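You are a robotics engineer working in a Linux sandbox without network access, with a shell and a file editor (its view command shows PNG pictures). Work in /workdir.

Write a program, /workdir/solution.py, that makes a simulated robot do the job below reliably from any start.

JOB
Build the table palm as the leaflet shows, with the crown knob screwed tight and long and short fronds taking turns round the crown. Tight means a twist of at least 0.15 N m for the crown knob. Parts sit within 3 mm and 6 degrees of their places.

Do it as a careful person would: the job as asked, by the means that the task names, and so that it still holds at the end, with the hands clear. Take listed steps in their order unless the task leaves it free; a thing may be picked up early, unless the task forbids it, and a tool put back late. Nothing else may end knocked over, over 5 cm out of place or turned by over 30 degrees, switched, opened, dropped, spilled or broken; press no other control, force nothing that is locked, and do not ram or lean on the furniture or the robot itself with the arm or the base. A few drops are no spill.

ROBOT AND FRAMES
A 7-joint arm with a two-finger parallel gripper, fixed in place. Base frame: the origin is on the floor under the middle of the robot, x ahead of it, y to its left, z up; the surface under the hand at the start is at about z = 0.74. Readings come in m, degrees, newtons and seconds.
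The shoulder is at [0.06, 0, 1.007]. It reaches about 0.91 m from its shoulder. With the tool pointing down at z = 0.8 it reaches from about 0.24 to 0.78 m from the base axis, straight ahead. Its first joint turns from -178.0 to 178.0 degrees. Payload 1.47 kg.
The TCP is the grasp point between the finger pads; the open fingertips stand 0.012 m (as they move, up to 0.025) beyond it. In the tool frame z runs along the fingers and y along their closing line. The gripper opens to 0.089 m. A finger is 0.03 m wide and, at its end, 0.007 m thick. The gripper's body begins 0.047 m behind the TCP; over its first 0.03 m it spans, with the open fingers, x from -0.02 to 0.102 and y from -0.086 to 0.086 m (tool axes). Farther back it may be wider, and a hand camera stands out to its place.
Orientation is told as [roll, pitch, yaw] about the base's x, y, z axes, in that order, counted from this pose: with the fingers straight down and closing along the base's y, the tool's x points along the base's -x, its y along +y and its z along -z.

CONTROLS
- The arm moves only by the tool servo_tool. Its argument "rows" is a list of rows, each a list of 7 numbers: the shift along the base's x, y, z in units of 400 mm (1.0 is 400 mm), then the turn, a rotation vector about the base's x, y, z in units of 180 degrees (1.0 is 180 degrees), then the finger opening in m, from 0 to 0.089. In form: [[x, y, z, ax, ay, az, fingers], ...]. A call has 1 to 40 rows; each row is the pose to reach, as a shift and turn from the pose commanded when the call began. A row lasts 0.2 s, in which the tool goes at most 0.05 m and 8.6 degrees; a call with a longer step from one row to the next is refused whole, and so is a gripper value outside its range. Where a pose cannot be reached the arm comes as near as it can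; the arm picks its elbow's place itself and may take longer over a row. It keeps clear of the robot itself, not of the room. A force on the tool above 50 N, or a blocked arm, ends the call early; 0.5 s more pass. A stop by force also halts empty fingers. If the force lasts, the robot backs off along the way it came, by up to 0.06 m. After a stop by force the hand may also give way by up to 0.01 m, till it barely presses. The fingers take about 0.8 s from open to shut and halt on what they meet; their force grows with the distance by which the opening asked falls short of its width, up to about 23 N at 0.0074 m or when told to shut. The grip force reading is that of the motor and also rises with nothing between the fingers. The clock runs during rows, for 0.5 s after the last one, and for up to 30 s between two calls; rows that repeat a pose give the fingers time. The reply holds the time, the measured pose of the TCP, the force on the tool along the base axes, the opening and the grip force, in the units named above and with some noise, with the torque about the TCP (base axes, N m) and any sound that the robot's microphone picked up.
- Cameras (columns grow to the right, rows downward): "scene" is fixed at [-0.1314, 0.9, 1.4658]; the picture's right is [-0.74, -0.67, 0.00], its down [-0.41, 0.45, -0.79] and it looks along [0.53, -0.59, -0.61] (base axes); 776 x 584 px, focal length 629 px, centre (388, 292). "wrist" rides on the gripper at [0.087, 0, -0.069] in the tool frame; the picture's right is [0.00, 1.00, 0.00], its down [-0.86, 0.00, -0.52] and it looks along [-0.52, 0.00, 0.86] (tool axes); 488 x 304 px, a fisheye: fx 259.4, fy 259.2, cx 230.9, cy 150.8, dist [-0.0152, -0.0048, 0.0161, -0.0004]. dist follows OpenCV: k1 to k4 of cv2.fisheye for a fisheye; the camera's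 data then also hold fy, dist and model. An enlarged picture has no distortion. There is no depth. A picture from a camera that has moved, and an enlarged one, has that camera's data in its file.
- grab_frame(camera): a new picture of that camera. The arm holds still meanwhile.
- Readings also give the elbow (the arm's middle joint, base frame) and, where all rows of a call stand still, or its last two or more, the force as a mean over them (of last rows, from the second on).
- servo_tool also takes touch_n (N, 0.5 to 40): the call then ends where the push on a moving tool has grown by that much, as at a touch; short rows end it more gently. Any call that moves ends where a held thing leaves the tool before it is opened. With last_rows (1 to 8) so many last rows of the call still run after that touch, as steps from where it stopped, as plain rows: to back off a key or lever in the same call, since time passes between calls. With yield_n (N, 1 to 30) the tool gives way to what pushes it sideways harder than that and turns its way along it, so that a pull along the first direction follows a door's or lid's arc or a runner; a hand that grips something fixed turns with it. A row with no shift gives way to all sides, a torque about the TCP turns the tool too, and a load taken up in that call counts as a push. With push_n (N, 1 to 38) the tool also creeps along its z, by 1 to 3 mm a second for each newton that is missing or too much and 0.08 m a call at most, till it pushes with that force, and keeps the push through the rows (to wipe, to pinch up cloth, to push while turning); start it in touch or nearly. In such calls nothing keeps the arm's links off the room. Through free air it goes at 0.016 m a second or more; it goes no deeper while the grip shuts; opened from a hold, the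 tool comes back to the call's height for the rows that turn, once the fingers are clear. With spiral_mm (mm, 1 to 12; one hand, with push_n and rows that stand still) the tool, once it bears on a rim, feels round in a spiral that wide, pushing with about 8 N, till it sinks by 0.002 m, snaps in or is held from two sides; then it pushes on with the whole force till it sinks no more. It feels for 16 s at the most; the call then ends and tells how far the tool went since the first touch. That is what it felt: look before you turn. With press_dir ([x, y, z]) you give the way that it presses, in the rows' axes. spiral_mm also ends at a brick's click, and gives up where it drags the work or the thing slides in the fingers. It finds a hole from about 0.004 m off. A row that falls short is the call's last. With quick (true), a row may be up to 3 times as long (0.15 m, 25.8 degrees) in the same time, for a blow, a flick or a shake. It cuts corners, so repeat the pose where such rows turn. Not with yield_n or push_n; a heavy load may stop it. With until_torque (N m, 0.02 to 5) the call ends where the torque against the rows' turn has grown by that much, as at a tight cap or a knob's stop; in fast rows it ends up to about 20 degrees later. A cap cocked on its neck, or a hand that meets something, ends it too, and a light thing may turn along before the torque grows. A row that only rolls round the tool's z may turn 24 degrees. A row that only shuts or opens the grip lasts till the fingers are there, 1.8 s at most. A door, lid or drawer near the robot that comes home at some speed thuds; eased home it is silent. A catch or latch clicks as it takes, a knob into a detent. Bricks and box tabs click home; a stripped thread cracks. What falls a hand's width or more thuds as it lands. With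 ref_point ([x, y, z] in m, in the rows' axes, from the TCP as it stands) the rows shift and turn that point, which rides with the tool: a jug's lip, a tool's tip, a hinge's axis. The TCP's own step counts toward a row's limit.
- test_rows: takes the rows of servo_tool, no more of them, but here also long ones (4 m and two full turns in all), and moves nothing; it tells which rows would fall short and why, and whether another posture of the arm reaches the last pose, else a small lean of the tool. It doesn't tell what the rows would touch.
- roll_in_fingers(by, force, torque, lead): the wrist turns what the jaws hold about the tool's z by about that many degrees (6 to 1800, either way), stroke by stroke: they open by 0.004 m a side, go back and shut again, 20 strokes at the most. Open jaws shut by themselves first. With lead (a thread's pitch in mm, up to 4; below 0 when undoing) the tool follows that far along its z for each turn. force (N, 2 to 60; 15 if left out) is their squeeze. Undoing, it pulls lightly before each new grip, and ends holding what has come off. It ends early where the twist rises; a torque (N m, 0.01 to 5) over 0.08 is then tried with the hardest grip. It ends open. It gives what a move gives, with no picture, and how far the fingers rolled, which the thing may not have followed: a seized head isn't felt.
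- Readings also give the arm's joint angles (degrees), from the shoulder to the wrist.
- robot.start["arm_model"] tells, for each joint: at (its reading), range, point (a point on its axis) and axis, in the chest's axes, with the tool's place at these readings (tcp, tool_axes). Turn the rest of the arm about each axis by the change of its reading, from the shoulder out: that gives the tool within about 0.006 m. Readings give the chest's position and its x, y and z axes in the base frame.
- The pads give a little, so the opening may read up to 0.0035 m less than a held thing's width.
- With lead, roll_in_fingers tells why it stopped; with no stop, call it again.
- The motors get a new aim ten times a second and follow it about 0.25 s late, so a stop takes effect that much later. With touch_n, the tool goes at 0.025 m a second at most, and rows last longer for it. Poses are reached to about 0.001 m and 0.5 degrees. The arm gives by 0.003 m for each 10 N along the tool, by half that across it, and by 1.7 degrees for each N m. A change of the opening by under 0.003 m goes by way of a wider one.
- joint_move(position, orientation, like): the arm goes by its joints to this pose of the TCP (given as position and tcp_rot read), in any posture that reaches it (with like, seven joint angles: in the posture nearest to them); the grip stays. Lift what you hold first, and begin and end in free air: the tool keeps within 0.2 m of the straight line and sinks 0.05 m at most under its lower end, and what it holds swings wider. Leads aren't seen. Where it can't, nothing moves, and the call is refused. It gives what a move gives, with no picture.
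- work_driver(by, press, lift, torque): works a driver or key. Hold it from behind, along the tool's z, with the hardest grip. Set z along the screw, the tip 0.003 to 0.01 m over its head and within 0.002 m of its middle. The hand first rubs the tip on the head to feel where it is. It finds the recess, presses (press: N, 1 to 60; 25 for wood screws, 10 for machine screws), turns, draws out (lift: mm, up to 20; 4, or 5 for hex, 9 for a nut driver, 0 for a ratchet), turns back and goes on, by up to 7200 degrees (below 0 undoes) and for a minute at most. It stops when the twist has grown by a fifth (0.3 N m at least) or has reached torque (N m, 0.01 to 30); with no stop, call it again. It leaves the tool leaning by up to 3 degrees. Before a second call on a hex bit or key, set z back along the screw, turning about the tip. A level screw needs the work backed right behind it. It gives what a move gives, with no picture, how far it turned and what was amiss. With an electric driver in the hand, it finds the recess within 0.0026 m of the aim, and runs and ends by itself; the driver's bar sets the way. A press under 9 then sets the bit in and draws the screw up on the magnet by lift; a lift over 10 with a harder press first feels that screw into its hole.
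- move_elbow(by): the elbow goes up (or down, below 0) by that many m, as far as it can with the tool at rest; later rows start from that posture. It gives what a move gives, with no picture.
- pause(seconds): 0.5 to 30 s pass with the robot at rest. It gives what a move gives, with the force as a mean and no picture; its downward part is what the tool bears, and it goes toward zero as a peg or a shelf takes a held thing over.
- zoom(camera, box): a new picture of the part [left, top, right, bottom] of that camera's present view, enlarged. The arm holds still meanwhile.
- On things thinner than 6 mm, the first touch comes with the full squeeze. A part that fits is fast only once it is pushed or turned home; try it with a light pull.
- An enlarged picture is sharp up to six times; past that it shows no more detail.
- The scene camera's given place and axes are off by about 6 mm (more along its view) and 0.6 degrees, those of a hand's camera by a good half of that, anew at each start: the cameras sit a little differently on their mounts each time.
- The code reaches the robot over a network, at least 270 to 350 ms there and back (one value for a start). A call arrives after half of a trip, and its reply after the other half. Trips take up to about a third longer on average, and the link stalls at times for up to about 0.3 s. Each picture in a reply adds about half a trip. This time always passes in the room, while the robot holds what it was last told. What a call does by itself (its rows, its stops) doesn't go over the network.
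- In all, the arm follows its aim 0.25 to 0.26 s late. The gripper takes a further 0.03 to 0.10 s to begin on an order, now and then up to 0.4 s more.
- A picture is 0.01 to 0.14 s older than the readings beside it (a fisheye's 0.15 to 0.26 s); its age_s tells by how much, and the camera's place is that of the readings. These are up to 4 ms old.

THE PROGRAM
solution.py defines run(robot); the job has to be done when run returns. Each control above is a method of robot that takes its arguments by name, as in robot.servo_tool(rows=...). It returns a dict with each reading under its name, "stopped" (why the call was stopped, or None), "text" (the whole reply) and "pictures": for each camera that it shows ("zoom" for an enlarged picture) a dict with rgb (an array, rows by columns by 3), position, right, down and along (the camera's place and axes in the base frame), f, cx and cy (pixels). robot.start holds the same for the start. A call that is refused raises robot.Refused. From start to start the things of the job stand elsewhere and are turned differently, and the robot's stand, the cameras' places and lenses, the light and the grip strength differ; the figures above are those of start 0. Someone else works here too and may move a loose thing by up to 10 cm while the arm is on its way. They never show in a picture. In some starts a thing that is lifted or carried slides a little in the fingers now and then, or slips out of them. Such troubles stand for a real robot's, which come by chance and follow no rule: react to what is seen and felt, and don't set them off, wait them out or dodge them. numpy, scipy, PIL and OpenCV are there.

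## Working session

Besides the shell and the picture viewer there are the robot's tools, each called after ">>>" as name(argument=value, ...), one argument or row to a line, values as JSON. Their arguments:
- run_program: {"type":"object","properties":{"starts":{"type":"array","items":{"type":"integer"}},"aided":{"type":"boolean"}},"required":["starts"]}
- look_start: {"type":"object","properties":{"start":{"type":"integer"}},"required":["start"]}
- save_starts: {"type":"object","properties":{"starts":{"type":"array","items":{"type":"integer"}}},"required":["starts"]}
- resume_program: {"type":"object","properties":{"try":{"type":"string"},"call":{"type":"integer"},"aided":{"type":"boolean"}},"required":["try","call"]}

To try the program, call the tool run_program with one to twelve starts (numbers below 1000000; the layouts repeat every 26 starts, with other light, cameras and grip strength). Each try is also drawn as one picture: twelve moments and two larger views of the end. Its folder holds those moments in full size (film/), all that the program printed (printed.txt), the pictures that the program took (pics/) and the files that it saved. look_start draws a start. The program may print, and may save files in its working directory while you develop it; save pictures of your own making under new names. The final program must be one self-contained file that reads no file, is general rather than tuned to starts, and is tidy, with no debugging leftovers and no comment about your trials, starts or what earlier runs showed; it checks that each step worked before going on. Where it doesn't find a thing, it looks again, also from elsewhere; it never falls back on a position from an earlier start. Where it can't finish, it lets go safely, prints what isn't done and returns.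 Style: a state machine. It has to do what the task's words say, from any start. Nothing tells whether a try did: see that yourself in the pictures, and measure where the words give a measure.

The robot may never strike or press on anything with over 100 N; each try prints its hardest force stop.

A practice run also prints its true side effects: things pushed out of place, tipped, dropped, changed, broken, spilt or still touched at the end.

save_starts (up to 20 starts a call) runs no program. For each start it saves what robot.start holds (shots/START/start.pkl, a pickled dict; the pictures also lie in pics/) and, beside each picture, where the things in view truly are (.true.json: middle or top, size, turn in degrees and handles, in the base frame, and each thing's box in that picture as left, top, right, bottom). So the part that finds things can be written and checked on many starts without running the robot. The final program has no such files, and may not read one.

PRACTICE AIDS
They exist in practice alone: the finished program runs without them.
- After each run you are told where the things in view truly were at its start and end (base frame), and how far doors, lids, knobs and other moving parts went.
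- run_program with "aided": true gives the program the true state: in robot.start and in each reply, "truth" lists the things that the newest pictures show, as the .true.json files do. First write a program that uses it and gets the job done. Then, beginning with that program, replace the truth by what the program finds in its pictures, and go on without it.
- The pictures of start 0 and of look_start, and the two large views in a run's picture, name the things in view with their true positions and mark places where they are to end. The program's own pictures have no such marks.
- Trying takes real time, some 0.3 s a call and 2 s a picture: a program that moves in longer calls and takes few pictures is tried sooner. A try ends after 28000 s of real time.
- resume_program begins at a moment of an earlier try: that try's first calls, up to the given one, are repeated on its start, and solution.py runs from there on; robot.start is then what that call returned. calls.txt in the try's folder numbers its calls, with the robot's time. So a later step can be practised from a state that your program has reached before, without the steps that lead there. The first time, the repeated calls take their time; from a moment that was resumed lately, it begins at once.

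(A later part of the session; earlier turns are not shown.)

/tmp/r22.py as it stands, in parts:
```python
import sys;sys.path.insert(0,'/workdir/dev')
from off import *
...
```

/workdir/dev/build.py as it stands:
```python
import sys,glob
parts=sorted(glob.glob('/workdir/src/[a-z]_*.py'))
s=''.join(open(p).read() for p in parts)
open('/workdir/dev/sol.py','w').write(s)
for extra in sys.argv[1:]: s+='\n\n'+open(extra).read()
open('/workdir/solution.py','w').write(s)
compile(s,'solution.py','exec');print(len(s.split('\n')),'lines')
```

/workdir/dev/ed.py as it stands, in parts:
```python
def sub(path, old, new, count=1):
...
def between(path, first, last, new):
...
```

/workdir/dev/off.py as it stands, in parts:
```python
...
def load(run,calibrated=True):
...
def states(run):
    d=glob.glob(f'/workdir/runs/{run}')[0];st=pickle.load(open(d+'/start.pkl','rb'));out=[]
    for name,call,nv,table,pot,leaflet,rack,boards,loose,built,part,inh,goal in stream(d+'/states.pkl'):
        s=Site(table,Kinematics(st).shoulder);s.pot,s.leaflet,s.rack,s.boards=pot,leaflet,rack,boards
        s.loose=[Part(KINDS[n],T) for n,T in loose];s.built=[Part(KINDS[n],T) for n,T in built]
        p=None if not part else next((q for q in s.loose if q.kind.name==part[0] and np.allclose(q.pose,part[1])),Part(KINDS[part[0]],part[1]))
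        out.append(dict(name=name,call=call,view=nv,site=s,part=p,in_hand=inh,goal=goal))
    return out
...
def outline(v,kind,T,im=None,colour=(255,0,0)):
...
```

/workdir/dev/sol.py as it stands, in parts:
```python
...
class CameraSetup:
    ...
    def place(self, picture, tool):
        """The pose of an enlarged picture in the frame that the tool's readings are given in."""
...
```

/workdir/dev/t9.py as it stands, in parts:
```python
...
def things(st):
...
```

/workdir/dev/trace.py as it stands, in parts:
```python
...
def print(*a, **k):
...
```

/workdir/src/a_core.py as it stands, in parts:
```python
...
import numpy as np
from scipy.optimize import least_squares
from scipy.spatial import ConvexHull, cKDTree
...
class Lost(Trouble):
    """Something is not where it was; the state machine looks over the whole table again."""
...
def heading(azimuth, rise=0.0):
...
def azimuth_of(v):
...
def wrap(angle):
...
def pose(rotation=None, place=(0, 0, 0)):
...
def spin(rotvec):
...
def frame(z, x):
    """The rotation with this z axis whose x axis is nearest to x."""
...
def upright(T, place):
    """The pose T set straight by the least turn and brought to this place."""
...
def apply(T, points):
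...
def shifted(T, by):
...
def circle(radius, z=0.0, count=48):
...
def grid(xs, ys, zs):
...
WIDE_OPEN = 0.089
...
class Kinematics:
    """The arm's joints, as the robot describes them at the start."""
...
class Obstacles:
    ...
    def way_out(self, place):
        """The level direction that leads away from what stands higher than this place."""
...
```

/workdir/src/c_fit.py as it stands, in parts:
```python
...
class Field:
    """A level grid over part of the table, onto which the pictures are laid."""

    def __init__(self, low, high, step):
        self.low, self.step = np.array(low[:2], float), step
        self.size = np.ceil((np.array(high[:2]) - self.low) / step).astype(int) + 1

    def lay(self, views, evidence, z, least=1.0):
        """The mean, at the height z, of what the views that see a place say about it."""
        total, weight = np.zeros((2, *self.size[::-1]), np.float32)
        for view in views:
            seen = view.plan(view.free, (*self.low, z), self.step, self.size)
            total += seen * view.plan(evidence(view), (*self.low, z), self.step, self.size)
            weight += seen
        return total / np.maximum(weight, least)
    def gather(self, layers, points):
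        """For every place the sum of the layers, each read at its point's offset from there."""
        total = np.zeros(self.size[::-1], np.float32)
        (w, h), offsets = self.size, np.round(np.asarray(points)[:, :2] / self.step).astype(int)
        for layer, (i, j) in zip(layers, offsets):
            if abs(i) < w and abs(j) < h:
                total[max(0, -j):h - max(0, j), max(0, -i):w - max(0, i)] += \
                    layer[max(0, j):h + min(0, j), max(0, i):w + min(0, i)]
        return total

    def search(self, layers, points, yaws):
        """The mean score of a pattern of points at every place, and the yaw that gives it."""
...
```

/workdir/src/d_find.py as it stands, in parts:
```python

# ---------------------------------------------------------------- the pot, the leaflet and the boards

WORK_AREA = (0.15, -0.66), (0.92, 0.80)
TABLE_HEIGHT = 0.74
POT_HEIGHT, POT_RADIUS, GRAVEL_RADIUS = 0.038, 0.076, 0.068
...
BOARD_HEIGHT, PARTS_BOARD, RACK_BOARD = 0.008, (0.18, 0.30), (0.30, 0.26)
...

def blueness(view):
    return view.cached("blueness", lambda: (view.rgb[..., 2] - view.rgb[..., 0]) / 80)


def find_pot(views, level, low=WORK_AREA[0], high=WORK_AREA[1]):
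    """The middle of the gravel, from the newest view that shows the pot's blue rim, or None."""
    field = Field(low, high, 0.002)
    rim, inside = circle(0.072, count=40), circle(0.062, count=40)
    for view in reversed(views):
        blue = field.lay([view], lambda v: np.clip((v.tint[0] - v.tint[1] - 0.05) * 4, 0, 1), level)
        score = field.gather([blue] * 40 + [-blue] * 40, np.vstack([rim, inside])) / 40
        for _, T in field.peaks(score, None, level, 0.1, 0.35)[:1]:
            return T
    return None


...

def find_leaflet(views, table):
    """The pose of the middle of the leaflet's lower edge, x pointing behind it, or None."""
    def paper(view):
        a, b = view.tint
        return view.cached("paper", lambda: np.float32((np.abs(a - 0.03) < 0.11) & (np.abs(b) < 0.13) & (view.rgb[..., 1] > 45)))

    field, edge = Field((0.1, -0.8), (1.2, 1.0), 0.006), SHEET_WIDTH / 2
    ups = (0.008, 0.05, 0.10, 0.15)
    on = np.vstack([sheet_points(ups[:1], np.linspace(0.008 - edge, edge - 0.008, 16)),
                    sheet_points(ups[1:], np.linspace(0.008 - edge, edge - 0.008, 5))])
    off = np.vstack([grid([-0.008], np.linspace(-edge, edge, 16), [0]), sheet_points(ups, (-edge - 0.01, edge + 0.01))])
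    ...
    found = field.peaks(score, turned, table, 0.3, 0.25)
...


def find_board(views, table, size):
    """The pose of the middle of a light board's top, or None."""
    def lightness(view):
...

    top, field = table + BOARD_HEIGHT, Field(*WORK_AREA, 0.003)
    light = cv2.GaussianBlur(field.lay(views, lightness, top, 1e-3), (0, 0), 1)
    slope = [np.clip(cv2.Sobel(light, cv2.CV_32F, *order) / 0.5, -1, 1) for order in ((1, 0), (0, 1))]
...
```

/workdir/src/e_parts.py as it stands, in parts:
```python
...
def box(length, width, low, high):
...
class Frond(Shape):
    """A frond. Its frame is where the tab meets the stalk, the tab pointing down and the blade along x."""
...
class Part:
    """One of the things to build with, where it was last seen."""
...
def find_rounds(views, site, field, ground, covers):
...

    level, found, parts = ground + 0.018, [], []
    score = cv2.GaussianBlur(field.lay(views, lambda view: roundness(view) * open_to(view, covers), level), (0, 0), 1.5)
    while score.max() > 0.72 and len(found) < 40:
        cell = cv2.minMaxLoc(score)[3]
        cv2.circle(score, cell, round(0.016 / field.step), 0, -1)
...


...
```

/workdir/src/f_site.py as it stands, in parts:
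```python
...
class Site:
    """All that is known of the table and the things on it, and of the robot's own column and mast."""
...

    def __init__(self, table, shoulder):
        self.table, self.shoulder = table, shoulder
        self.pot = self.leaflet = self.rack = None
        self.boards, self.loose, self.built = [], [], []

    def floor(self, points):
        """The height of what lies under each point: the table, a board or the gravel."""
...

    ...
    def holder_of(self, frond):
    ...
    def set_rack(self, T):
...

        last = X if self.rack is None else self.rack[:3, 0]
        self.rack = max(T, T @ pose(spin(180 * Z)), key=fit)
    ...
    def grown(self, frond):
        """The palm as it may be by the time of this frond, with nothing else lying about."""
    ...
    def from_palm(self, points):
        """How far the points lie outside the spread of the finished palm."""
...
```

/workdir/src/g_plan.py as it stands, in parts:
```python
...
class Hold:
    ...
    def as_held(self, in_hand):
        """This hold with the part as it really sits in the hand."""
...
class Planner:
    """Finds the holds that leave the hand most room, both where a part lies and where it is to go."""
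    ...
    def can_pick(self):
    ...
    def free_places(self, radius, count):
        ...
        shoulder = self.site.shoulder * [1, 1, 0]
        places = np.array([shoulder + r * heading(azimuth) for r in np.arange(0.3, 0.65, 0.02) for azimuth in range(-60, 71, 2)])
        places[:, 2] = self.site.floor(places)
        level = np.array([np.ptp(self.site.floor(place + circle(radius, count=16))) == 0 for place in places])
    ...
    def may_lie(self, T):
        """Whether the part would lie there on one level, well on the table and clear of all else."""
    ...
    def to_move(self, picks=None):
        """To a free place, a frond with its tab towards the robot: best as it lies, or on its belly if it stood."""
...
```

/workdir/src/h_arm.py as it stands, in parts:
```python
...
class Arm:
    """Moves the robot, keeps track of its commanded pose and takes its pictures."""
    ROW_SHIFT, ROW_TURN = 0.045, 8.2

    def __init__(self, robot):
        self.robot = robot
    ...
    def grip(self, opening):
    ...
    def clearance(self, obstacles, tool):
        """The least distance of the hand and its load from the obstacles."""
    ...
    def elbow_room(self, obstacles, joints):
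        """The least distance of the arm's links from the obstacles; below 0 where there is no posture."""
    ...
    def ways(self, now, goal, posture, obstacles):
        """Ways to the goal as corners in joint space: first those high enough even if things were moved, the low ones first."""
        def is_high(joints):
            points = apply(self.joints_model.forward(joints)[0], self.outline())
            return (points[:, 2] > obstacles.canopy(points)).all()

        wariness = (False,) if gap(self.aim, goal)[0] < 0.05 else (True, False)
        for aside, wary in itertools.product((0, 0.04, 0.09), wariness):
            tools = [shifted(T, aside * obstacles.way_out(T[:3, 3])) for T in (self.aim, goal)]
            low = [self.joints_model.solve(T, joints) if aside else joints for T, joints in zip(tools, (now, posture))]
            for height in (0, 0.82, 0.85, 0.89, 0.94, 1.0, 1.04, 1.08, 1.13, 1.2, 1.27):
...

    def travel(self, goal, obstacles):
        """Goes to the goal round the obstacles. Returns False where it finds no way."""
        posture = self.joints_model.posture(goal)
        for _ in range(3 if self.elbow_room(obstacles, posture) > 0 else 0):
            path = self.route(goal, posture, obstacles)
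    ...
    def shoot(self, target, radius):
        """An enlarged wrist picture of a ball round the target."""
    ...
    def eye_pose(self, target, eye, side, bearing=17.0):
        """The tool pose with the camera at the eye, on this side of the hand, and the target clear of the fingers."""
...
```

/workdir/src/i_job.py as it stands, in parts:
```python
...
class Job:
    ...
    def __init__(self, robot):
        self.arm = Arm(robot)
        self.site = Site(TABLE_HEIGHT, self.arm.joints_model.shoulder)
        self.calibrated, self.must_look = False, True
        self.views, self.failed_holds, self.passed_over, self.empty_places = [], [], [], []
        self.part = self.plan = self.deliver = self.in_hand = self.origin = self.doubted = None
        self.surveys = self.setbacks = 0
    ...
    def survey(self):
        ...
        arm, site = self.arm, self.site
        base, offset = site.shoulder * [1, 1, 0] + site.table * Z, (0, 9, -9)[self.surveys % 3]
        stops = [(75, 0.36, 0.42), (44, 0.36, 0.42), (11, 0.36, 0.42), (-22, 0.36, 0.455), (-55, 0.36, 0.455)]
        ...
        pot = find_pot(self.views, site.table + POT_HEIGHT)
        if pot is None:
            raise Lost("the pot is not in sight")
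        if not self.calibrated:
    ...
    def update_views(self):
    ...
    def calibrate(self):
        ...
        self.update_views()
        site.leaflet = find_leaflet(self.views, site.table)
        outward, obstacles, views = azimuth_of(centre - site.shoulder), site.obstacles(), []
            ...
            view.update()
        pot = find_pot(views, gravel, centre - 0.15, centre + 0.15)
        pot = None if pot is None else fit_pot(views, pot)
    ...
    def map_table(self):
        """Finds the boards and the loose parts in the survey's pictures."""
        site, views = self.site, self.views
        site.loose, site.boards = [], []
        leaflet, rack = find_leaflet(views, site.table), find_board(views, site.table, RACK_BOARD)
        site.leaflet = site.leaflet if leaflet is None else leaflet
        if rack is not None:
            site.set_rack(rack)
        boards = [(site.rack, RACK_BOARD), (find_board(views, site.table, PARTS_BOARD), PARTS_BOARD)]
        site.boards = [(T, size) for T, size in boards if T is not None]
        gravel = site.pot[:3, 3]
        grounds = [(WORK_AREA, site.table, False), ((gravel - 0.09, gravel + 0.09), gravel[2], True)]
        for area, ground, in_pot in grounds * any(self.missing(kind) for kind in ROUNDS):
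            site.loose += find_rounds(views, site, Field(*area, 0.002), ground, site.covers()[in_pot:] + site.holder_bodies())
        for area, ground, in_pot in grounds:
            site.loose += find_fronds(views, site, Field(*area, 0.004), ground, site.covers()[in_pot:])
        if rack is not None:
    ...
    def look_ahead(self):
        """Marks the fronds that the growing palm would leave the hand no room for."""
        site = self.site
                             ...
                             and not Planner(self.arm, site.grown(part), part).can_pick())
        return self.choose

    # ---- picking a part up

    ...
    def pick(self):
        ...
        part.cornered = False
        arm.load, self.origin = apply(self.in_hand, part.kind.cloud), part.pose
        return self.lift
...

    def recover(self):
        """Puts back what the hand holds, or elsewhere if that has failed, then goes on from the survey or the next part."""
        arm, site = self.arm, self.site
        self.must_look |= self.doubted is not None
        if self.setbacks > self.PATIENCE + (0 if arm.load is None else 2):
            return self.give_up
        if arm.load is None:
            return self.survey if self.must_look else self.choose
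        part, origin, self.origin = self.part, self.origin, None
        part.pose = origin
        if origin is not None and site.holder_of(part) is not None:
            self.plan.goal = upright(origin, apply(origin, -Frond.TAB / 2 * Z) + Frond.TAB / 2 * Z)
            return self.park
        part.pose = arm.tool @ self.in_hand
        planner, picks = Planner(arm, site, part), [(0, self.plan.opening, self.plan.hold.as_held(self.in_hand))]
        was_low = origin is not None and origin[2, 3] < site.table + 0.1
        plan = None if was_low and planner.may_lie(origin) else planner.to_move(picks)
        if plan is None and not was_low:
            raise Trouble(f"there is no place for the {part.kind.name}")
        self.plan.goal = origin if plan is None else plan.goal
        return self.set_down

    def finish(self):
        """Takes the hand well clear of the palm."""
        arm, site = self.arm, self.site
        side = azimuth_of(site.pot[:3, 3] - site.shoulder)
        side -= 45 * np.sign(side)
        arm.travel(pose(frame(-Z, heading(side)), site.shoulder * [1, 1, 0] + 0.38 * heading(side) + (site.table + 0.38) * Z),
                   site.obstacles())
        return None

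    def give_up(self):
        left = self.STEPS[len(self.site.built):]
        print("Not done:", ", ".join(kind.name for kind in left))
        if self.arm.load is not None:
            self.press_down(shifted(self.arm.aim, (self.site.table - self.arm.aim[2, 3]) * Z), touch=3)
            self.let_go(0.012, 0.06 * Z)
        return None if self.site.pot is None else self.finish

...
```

View /tmp/a.png

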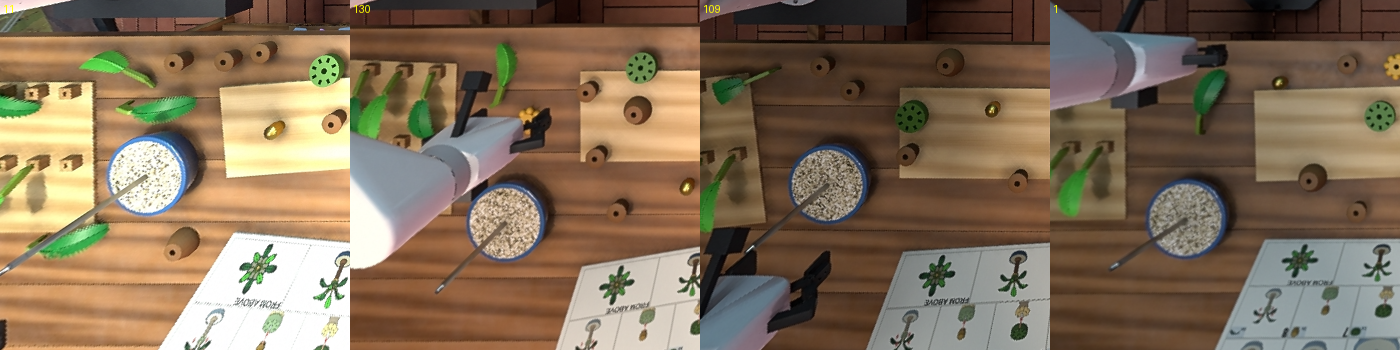

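```bash
cd /workdir; export OMP_NUM_THREADS=1; cat > /tmp/e4.py <<'E'
import sys;sys.path.insert(0,'/workdir/dev')
from ed import *
# --- Field with an outline
sub('src/c_fit.py','''    """A level grid over part of the table, onto which the pictures are laid."""

    def __init__(self, low, high, step):
        self.low, self.step = np.array(low[:2], float), step
        self.size = np.ceil((np.array(high[:2]) - self.low) / step).astype(int) + 1
''','''    """A level grid over the part of the table within an outline, onto which the pictures are laid."""

    def __init__(self, outline, step):
        self.low, self.step = outline[:, :2].min(0), step
        cells = np.int32((outline[:, :2] - self.low) / step + 0.5)
        self.size = cells.max(0) + 1
        self.inside = cv2.fillConvexPoly(np.zeros(self.size[::-1], np.float32), cv2.convexHull(cells), 1)
''')
sub('src/c_fit.py','''max(0, i):w + min(0, i)]
        return total
''','''max(0, i):w + min(0, i)]
        return total * self.inside
''')
sub('src/d_find.py','WORK_AREA = (0.15, -0.66), (0.92, 0.80)\n','')
sub('src/d_find.py','# ---------------------------------------------------------------- the pot, the leaflet and the boards','# ---------------------------------------------------------------- the table, the pot, the leaflet and the boards')
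sub('src/d_find.py','''def blueness(view):''','''def find_facing(picture):
    """The azimuth that leads from the robot square across the table, from the straight lines in the scene picture.

    Of the four such directions it is the one that has the middle of the picture ahead or somewhat to its left.
    """
    eye, axes = np.array(picture["position"]), np.array([picture["right"], picture["down"], picture["along"]])
    middle, steps = eye + axes[2] * (TABLE_HEIGHT - eye[2]) / axes[2, 2], np.arange(-0.33, 0.33, 0.002)
    rays = (middle - eye + grid(steps, steps, [0]).reshape(len(steps), -1, 3)) @ axes.T
    pixels = np.float32(rays[..., :2] / rays[..., 2:] * picture["f"] + [picture["cx"], picture["cy"]])
    plan = cv2.remap(np.log(np.float32(picture["rgb"][..., 1]) + 12), pixels, None, cv2.INTER_LINEAR)
    along_x, along_y = np.gradient(gaussian_filter(plan, 1))
    doubled = (along_x + 1j * along_y) ** 2
    doubled = gaussian_filter(doubled / (np.abs(doubled) + 0.03 ** 2), 6).ravel()
    votes = np.bincount(np.round(np.angle(doubled, deg=True) / 2).astype(int) % 90, np.abs(doubled) ** 2, 90)
    square = gaussian_filter(votes, 2, mode="wrap").argmax()
    return min(square + np.arange(-180.0, 180, 90), key=lambda facing: abs(wrap(azimuth_of(middle) - 12 - facing)))


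def blueness(view):''')
sub('src/a_core.py','from scipy.optimize','from scipy.ndimage import gaussian_filter\nfrom scipy.optimize')
sub('src/d_find.py','def find_pot(views, level, low=WORK_AREA[0], high=WORK_AREA[1]):','def find_pot(views, area, level):')
sub('src/d_find.py','Field(low, high, 0.002)','Field(area, 0.002)')
sub('src/d_find.py','def find_leaflet(views, table):','def find_leaflet(views, area, table):')
sub('src/d_find.py','Field((0.1, -0.8), (1.2, 1.0), 0.006)','Field(area, 0.006)')
sub('src/d_find.py','''def find_board(views, table, size):
    """The pose of the middle of a light board's top, or None."""''','''def find_board(views, area, table, size, other=None):
    """The pose of the middle of a light board's top, or None. It does not lie on the other board."""''')
sub('src/d_find.py','''Field(*WORK_AREA, 0.003)
''','''Field(area, 0.003)
    if other is not None:
        cv2.circle(field.inside, np.int32((other[:2, 3] - field.low) / field.step), round(0.2 / field.step), 0, -1)
''')
sub('src/e_parts.py','''level), (0, 0), 1.5)
    while score''','''level), (0, 0), 1.5)
    score *= field.inside
    while score''')
# --- Site
sub('src/f_site.py','''    def __init__(self, table, shoulder):
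        self.table, self.shoulder = table, shoulder
''','''    def __init__(self, table, shoulder, facing):
        self.table, self.shoulder, self.facing = table, shoulder, facing
''')
sub('src/f_site.py','''    def floor(self, points):''','''    def area(self, reach=0.86):
        """The outline of where things may be: within this reach of the shoulder, on the table's side of the robot."""
        ahead, points = heading(self.facing), self.shoulder + circle(reach, count=48)
        return points + np.outer(np.maximum(0.14 - points @ ahead, 0), ahead)

    def bearing(self, point):
        """By what angle a point lies to the left of the line that leads from the shoulder square across the table."""
        return wrap(azimuth_of(point - self.shoulder) - self.facing)

    def floor(self, points):''')
sub('src/f_site.py','last = X if self.rack is None','last = heading(self.facing) if self.rack is None')
sub('src/g_plan.py','''        places = np.array([shoulder + r * heading(azimuth) for r in np.arange(0.3, 0.65, 0.02) for azimuth in range(-60, 71, 2)])
''','''        places = np.array([shoulder + r * heading(self.site.facing + bearing)
                           for r in np.arange(0.3, 0.65, 0.02) for bearing in range(-70, 71, 2)])
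''')
# --- routes
sub('src/h_arm.py','''    ROW_SHIFT, ROW_TURN = 0.045, 8.2
''','''    ROW_SHIFT, ROW_TURN = 0.045, 8.2
    SIDESTEPS = (0, 0), (0.04, 0), (0.09, 0), (0.07, 45), (0.07, -45), (0.13, 70), (0.13, -70)
''')
sub('src/h_arm.py','''        """Ways to the goal as corners in joint space: first those high enough even if things were moved, the low ones first."""
''','''        """Ways to the goal as corners in joint space: first those high enough even if things were moved, the low ones first.

        The later ones begin and end with a sidestep: so far, and at such an angle to the way out from under tall things.
        """
''')
sub('src/h_arm.py','''        for aside, wary in itertools.product((0, 0.04, 0.09), wariness):
            tools = [shifted(T, aside * obstacles.way_out(T[:3, 3])) for T in (self.aim, goal)]
''','''        for (aside, angle), wary in itertools.product(self.SIDESTEPS, wariness):
            tools = [shifted(T, aside * spin(angle * Z) @ obstacles.way_out(T[:3, 3])) for T in (self.aim, goal)]
''')
# --- job
sub('src/i_job.py','Site(TABLE_HEIGHT, self.arm.joints_model.shoulder)','Site(TABLE_HEIGHT, self.arm.joints_model.shoulder, find_facing(robot.start["pictures"]["scene"]))')
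between('src/i_job.py','        base, offset = site.shoulder','''        if pot is None:
            raise Lost("the pot is not in sight")''','''        base = site.shoulder * [1, 1, 0] + site.table * Z
        offset = (0, 9, -9)[self.surveys % 3] * (1 if self.setbacks < 4 else 2.5)
        stops = [(75, 0.36, 0.42), (44, 0.36, 0.42), (11, 0.36, 0.42), (-22, 0.36, 0.455), (-55, 0.36, 0.455)]
        stops += [(bearing, 0.66, 0.58) for bearing in (-45, -23, -1, 21, 43, 65)]
        if site.bearing(arm.tool[:3, 3]) < 0:
            stops = stops[4::-1] + stops[:4:-1]
        self.surveys += 1
        self.views, obstacles = [], site.obstacles()
        arm.grip(WIDE_OPEN)
        for bearing, seen, eye in stops:
            azimuth, out = site.facing + bearing + offset, eye + 0.027 * bool(offset)
            target = base + seen * heading(azimuth)
            tools = (arm.eye_pose(target, base + out * heading(side) + 0.47 * Z, side, 24)
                     for side in azimuth - np.sign(bearing) * np.array([0, 10, 20]))
            if any(arm.clearance(obstacles, tool) > 0.025 and arm.travel(tool, obstacles, 0.03) for tool in tools):
                self.views.append(arm.shoot(target, 0.27))
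        self.update_views()
        pot = find_pot(self.views, site.area(), site.table + POT_HEIGHT)
''')
sub('src/h_arm.py','''    def travel(self, goal, obstacles):
        """Goes to the goal round the obstacles. Returns False where it finds no way."""''','''    def travel(self, goal, obstacles, room=0.0):
        """Goes to the goal round the obstacles. Returns False where it finds no way, or not this room for the arm there."""''')
sub('src/h_arm.py','self.elbow_room(obstacles, posture) > 0 else 0','self.elbow_room(obstacles, posture) > room else 0')
sub('src/i_job.py','site.leaflet = find_leaflet(self.views, site.table)','site.leaflet = find_leaflet(self.views, site.area(1.15), site.table)')
sub('src/i_job.py','find_pot(views, gravel, centre - 0.15, centre + 0.15)','find_pot(views, centre + box(0.3, 0.3, 0, 0), gravel)')
sub('src/i_job.py','''        site, views = self.site, self.views
        site.loose, site.boards = [], []
        leaflet, rack = find_leaflet(views, site.table), find_board(views, site.table, RACK_BOARD)
''','''        site, views = self.site, self.views
        site.loose, site.boards = [], []
        leaflet, rack = find_leaflet(views, site.area(1.15), site.table), find_board(views, site.area(), site.table, RACK_BOARD)
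''')
sub('src/i_job.py','(find_board(views, site.table, PARTS_BOARD), PARTS_BOARD)','(find_board(views, site.area(), site.table, PARTS_BOARD, site.rack), PARTS_BOARD)')
sub('src/i_job.py','[(WORK_AREA, site.table, False), ((gravel - 0.09, gravel + 0.09), gravel[2], True)]','[(site.area(), site.table, False), (gravel + box(0.18, 0.18, 0, 0), gravel[2], True)]')
sub('src/i_job.py','Field(*area, 0.002)','Field(area, 0.002)')
sub('src/i_job.py','Field(*area, 0.004)','Field(area, 0.004)')
between('src/i_job.py','''        """Marks the fronds that the growing''','''        return self.choose

    # ---- picking''','''        """Marks the fronds that the growing palm would leave the hand no room to pick up, or to set upright."""
        site = self.site
        for part in site.loose:
            distance = site.from_palm(part.middle)
            part.cornered = isinstance(part.kind, Frond) and distance < 0.15 and (
                (distance < 0.07 and part.tilt > 45) or not Planner(self.arm, site.grown(part), part).can_pick())
''')
between('src/i_job.py','''    def recover(self):''','''    def give_up(self):''','''    def recover(self):
        """Puts down what the hand holds, then goes on from the survey or the next part."""
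        self.must_look |= self.doubted is not None
        if self.arm.load is not None:
            self.plan.goal, state = next(self.refuges, (None, self.give_up))
            return state
        if self.setbacks > self.PATIENCE:
            return self.give_up
        return self.survey if self.must_look else self.choose

    def refuges_from(self, origin):
        """Where to leave the part in the hand, with the state that does it: where it came from, or else at a free place."""
        arm, site, part = self.arm, self.site, self.part
        stood = site.holder_of(Part(part.kind, origin)) is not None
        lay = not stood and origin[2, 3] < site.table + 0.1
        if stood:
            yield upright(origin, apply(origin, -Frond.TAB / 2 * Z) + Frond.TAB / 2 * Z), self.park
        if lay and Planner(arm, site, part).may_lie(origin):
            yield origin, self.set_down
        for _ in range(2):
            part.pose = arm.tool @ self.in_hand
            plan = Planner(arm, site, part).to_move([(0, self.plan.opening, self.plan.hold.as_held(self.in_hand))])
            if plan is not None:
                yield plan.goal, self.set_down
            if lay:
                yield origin, self.set_down

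    def finish(self):
        """Takes the hand well clear of the palm."""
        arm, site = self.arm, self.site
        palm, obstacles = site.bearing(site.pot[:3, 3]), site.obstacles()
        for bearing, height in itertools.product(sorted((palm - 45, palm + 45), key=abs), (0.38, 0.2)):
            out = heading(site.facing + bearing)
            if arm.travel(pose(frame(-Z, out), site.shoulder * [1, 1, 0] + 0.38 * out + (site.table + height) * Z), obstacles):
                break
        return None

''')
sub('src/i_job.py','arm.load, self.origin = apply(self.in_hand, part.kind.cloud), part.pose','arm.load, self.refuges = apply(self.in_hand, part.kind.cloud), self.refuges_from(part.pose)')
sub('src/i_job.py','self.in_hand = self.origin = self.doubted','self.in_hand = self.refuges = self.doubted')
sub('dev/off.py','Site(table,Kinematics(st).shoulder)','Site(table,Kinematics(st).shoulder,facing)')
sub('dev/off.py',"'rb'));out=[]\n    for name","'rb'));out=[];facing=find_facing(st['pictures']['scene'])\n    for name")
E
python /tmp/e4.py; grep -n "origin" src/*.py | grep -v refuges | head -20; python dev/build.py; cat dev/mock.py | cut -c1-260; cat > /tmp/s3.py <<'E'
import sys;sys.path.insert(0,'/workdir/dev')
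from off import *
seen={}
for d in sorted(glob.glob('/workdir/runs/*/start.pkl'))+sorted(glob.glob('/workdir/shots/*/start.pkl')):
    m=re.search(r'(?:start|shots/)(\d+)',d)
    if not m or int(m[1]) in seen: continue
    seen[int(m[1])]=int(find_facing(pickle.load(open(d,'rb'))['pictures']['scene']))
print(seen)
E
python /tmp/s3.py; python /tmp/r22.py | tail -42 | awk 'NR%3==0'
```

```text
src/i_job.py:579:        stood = site.holder_of(Part(part.kind, origin)) is not None
src/i_job.py:580:        lay = not stood and origin[2, 3] < site.table + 0.1
src/i_job.py:582:            yield upright(origin, apply(origin, -Frond.TAB / 2 * Z) + Frond.TAB / 2 * Z), self.park
src/i_job.py:583:        if lay and Planner(arm, site, part).may_lie(origin):
src/i_job.py:584:            yield origin, self.set_down
src/i_job.py:591:                yield origin, self.set_down
2636 lines
# offline smoke test: ideal robot, perception stubbed; uses the debug build in solution.py
import sys,os,pickle,glob,time;sys.path.insert(0,'/workdir/dev')
import off
src=open('/workdir/solution.py').read()
def play(run,k=0,edit=None):
    S=[s for s in off.stream(f'/workdir/runs/{run}/states.pkl') if s[0]=='choose'];st=pickle.load(open(f'/workdir/runs/{run}/start.pkl','rb'))
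    d=f'/tmp/mock_{run}';os.makedirs(d,exist_ok=True);os.chdir(d);[os.remove(f) for f in glob.glob('*')]
    G={};exec(compile(src,'solution.py','exec'),G);globals().update({k:v for k,v in G.items() if k[0]!='_' and k not in('print','run')})
    K={k.name:k for k in TRUNK+[KNOB,LONG,SHORT]}
    class R:
        class Refused(Exception): pass
        start=st
        def __init__(s):
            s.kin=Kinematics(st);s.T=pose(TOOL_DOWN,st['position']);s.q=np.array(st['joint angles'],float);s.w=.089;s.t=0
        def reply(s,stopped=None):
            return {'time':round(s.t),'position':s.T[:3,3].round(5).tolist(),'tcp_rot':Rotation.from_matrix(s.T[:3,:3]@TOOL_DOWN).as_euler('xyz',degrees=True).round(2).tolist(),'joint angles':s.q.tolist(),'opening':s.w,'grasp_force':0,'wrist_force':[0,0,0],'st
        def servo_tool(s,rows,**o):
            j=G['_JOB'][0];base=s.T.copy();tag=G['TAG'][0];s.t+=1+.2*len(rows);ob=None;worst=1
            for r in np.array(rows):
                T=pose(spin(r[3:6]*180)@base[:3,:3],base[:3,3]+.4*r[:3]);a,b=gap(T,s.T)
                if a>.05 or b>8.6: raise s.Refused(f'step {a} {b}')
                s.w=max(r[6],j.plan.hold.width) if j.plan and tag!='survey' and r[6]<j.plan.hold.width else r[6]
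                if 'touch_n' in o and tag!='pick':
                    z=j.tool_for(j.plan.goal)[2,3]-{'thread':1,'screw':.005}.get(tag,0)
                    if T[2,3]<z: T[2,3]=z;s.T=T;return s.reply('touch')
                q=s.kin.solve(T,s.q)
                if q is None or abs(q[6])>178: G['note']('!! unreachable row',tag,T[:3,3].round(2),s.q.round());q=s.kin.posture(T)
                if q is None: return s.reply()
                s.T=T;s.q=s.q if q is None else q;ob=ob or j.site.obstacles();worst=min(worst,ob.arm(s.kin.links(s.q)))
            if worst<0.003: G['note']('!! links',tag,round(worst,3),s.q.round())
            return s.reply()
        def joint_move(s,position,orientation,like):
            s.t+=1.5;s.q=np.array(like);G['note']('   jm');return s.reply()
        def pause(s,**o): return s.reply()
        def move_elbow(s,**o): return s.reply()
        def roll_in_fingers(s,**o): return s.reply('twist')
        def zoom(s,**o):
            C=s.T@CAMERA;return {'pictures':{'zoom':dict(rgb=np.zeros((8,8,3),np.uint8),f=10,cx=4,cy=4,position=C[:3,3],along=C[:3,2],right=C[:3,0])}}
    J=lambda:G['_JOB'][0]
    def survey(self):
        site=self.site
        if site.pot is None:
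            _,_,_,site.table,site.pot,site.leaflet,site.rack,site.boards,L,B,*_=S[k]
            site.loose=[Part(K[n],T) for n,T in L];site.built=[Part(K[n],T) for n,T in B]
            if edit: edit(self)
        self.passed_over,self.must_look=[],False
        return self.measure_crown if any(p.kind is KNOB for p in site.built) else self.choose
    Job.survey=survey
    def settled(p):
        if isinstance(p.kind,Round):
            t=min(p.kind.tilts,key=lambda t:abs(t-p.tilt)-(30*(t==0) if p.tilt<33 else 0));m=p.middle.copy();m[2]=J().site.floor(m[None])[0]
            return Part(p.kind,p.kind.resting(t,azimuth_of(p.pose[:3,2])*(t%180>0),m))
        return p
    G.update(identify=lambda *a:settled(J().part),refit=lambda v,p,s:p,still_there=lambda *a:True,fit_pot=lambda v,T,**k:T,fit_in_hand=lambda v,p,s:p.pose,on_trunk=lambda *a:True,
        guess_crown=lambda v,w,s:s.crown().pose,fit_crown=lambda v,s,*a:s.crown().pose,palm_still_there=lambda *a:True,fit_frond=lambda v,f,*a,**k:Part(f.kind,f.pose,.95),fit_outline=lambda v,s,T,*a:(T,.9,1),fit_holder=lambda v,h,s:h)
    t=time.process_time();G['run'](R());N=open('notes.txt').read().split('\n')
    print(run,N[-2].split('cpu')[0],f'cpu {time.process_time()-t:.0f}','jm',sum('jm' in l for l in N),[l.split()[3] for l in N if ' plan ' in l and l.split()[3] not in('plant','thread','screw')],'; '.join(l[:110] for l in N if '!!' in l or 'Not done' in l),flu
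if __name__=='__main__':
    for run in sys.argv[1:]: play(run)
{0: -2, 9: -2, 1: -1, 10: -2, 11: -2, 12: -1, 2: -2, 3: -1, 4: -1, 5: -2, 6: -3, 8: -2, 26: -2, 27: -1, 28: 0, 29: -2, 30: -2, 31: -2, 32: -3, 33: -1, 34: -3, 35: -2, 36: -2, 37: -3, 52: -2, 53: -1, 54: -2, 55: -2, 56: -2, 58: -1, 61: -1, 62: -3, 78: -2, 79: -1, 80: 0, 81: -2, 82: 0, 83: -1, 84: -3, 85: -2, 86: -3, 87: -1, 88: -2, 89: -2, 104: -2, 106: -1, 107: -2, 108: -2, 109: -1, 110: -3, 111: -2, 113: -2, 114: -3, 115: -2, 130: -2, 131: -2, 132: -1, 133: -2, 135: -1, 137: -1, 138: -2, 139: -2, 140: -3, 141: -3, 13: -2, 14: 43, 15: -3, 16: -2, 17: 43, 18: -2, 19: -3, 20: -2, 21: 43, 22: -3, 7: 0}
[array([0.31, 0.07, 0.83]), array([0.31, 0.07, 1.08]), array([0.35, 0.22, 1.12])] [-0.006  0.001  0.026] [1 3 0] 21
[array([0.31, 0.07, 0.83]), array([0.31, 0.07, 0.83]), array([0.42, 0.25, 0.88])] [-0.028  0.016 -0.022] [2 2 2] 11
[array([0.31, 0.07, 0.83]), array([0.31, 0.07, 0.89]), array([0.41, 0.26, 0.96])] [-0.015  0.009  0.018] [5 8 3] 15
[array([0.31, 0.07, 0.83]), array([0.31, 0.07, 1.04]), array([0.37, 0.24, 1.11])] [-0.008  0.001  0.028] [1 3 0] 22
[array([0.31, 0.07, 0.83]), array([0.31, 0.07, 1.2 ]), array([0.33, 0.2 , 1.23])] [-0.013  0.001  0.022] [1 3 0] 29
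[array([0.27, 0.05, 0.83]), array([0.27, 0.05, 0.83]), array([0.42, 0.27, 0.91])] [-0.014  0.029 -0.007] [6 4 4] 16
[array([0.27, 0.05, 0.83]), array([0.27, 0.05, 0.89]), array([0.41, 0.28, 1.01])] [-0.009  0.     0.036] [4 7 7] 20
[array([0.27, 0.05, 0.83]), array([0.27, 0.05, 1.04]), array([0.33, 0.22, 1.11])] [-0.01   0.001  0.031] [2 4 1] 25
[array([ 0.33, -0.06,  0.83]), array([ 0.33, -0.06,  1.08]), array([0.4 , 0.2 , 1.16])] [0.011 0.031 0.013] [0 2 0] 34
[array([ 0.33, -0.06,  0.83]), array([ 0.33, -0.06,  0.83]), array([0.45, 0.14, 0.88])] [-0.034  0.    -0.038] [ 7 10  8] 23
[array([ 0.33, -0.06,  0.83]), array([ 0.33, -0.06,  0.89]), array([0.43, 0.15, 0.96])] [-0.015 -0.001  0.013] [12 11  0] 26
[array([ 0.33, -0.06,  0.83]), array([ 0.33, -0.06,  1.04]), array([0.4 , 0.18, 1.11])] [0.011 0.031 0.013] [0 2 0] 32
[array([ 0.33, -0.06,  0.83]), array([ 0.33, -0.06,  1.2 ]), array([0.35, 0.18, 1.24])] [0.011 0.031 0.013] [0 2 0] 38
```

```bash
cd /workdir && ls && ls src dev runs | head -120 && wc -l src/*.py solution.py
```

```text
dev
pics
runs
shots
solution.py
src
start0
dev:
a.txt
b.txt
build.py
c2.py
cal0.py
cal1.py
cl.sh
col.py
core0.py
dbg.py
e1.py
e2.py
ed.py
ext.py
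fm.py
fr_long_24.npy
fr_long_26.npy
fr_short_24.npy
fr_short_26.npy
frfit.py
inst.pkl
inst_long.pkl
inst_short.pkl
kin1.py
kin2.py
l.txt
l4.txt
lib0.py
lint.py
mock.py
mont.py
mounts.pkl
nt.sh
o.png
off.py
pix.npy
pk.npy
q1.py
q2.py
q3.py
q4.py
q5.py
q6.py
r1.py
r10.py
r2.py
r3.py
r4.py
r5.py
r6.py
r7.py
r8.py
r9.py
rectlib.py
s.txt
s1.py
s2.py
s3.py
s4.py
s4.txt
scene0.pkl
scene1.pkl
scene10.pkl
scene11.pkl
scene12.pkl
scene2.pkl
scene3.pkl
scene4.pkl
scene5.pkl
scene6.pkl
scene8.pkl
scene9.pkl
shape_long_24.npy
shape_long_25.npy
shape_long_26.npy
shape_short_24.npy
site0.pkl
site1.pkl
site10.pkl
site11.pkl
site12.pkl
site2.pkl
site3.pkl
site4.pkl
site5.pkl
site6.pkl
site8.pkl
site9.pkl
sol.py
t1.py
t10.py
t11.py
t12.py
t13.py
t14.py
t2.py
t3.py
t4.py
t5.py
t6.py
t7.py
t8.py
t9.py
tb.sh
tr.py
trace.py
u1.py
u10.py
u11.py
u12.py
u13.py
u14.py
u15.py
u16.py
u17.py
u18.py
u19.py
u2.py
u20.py
   288 src/a_core.py
    98 src/b_view.py
   230 src/c_fit.py
   157 src/d_find.py
   480 src/e_parts.py
   152 src/f_site.py
   327 src/g_plan.py
   290 src/h_arm.py
   613 src/i_job.py
  2635 solution.py
  5270 total
```

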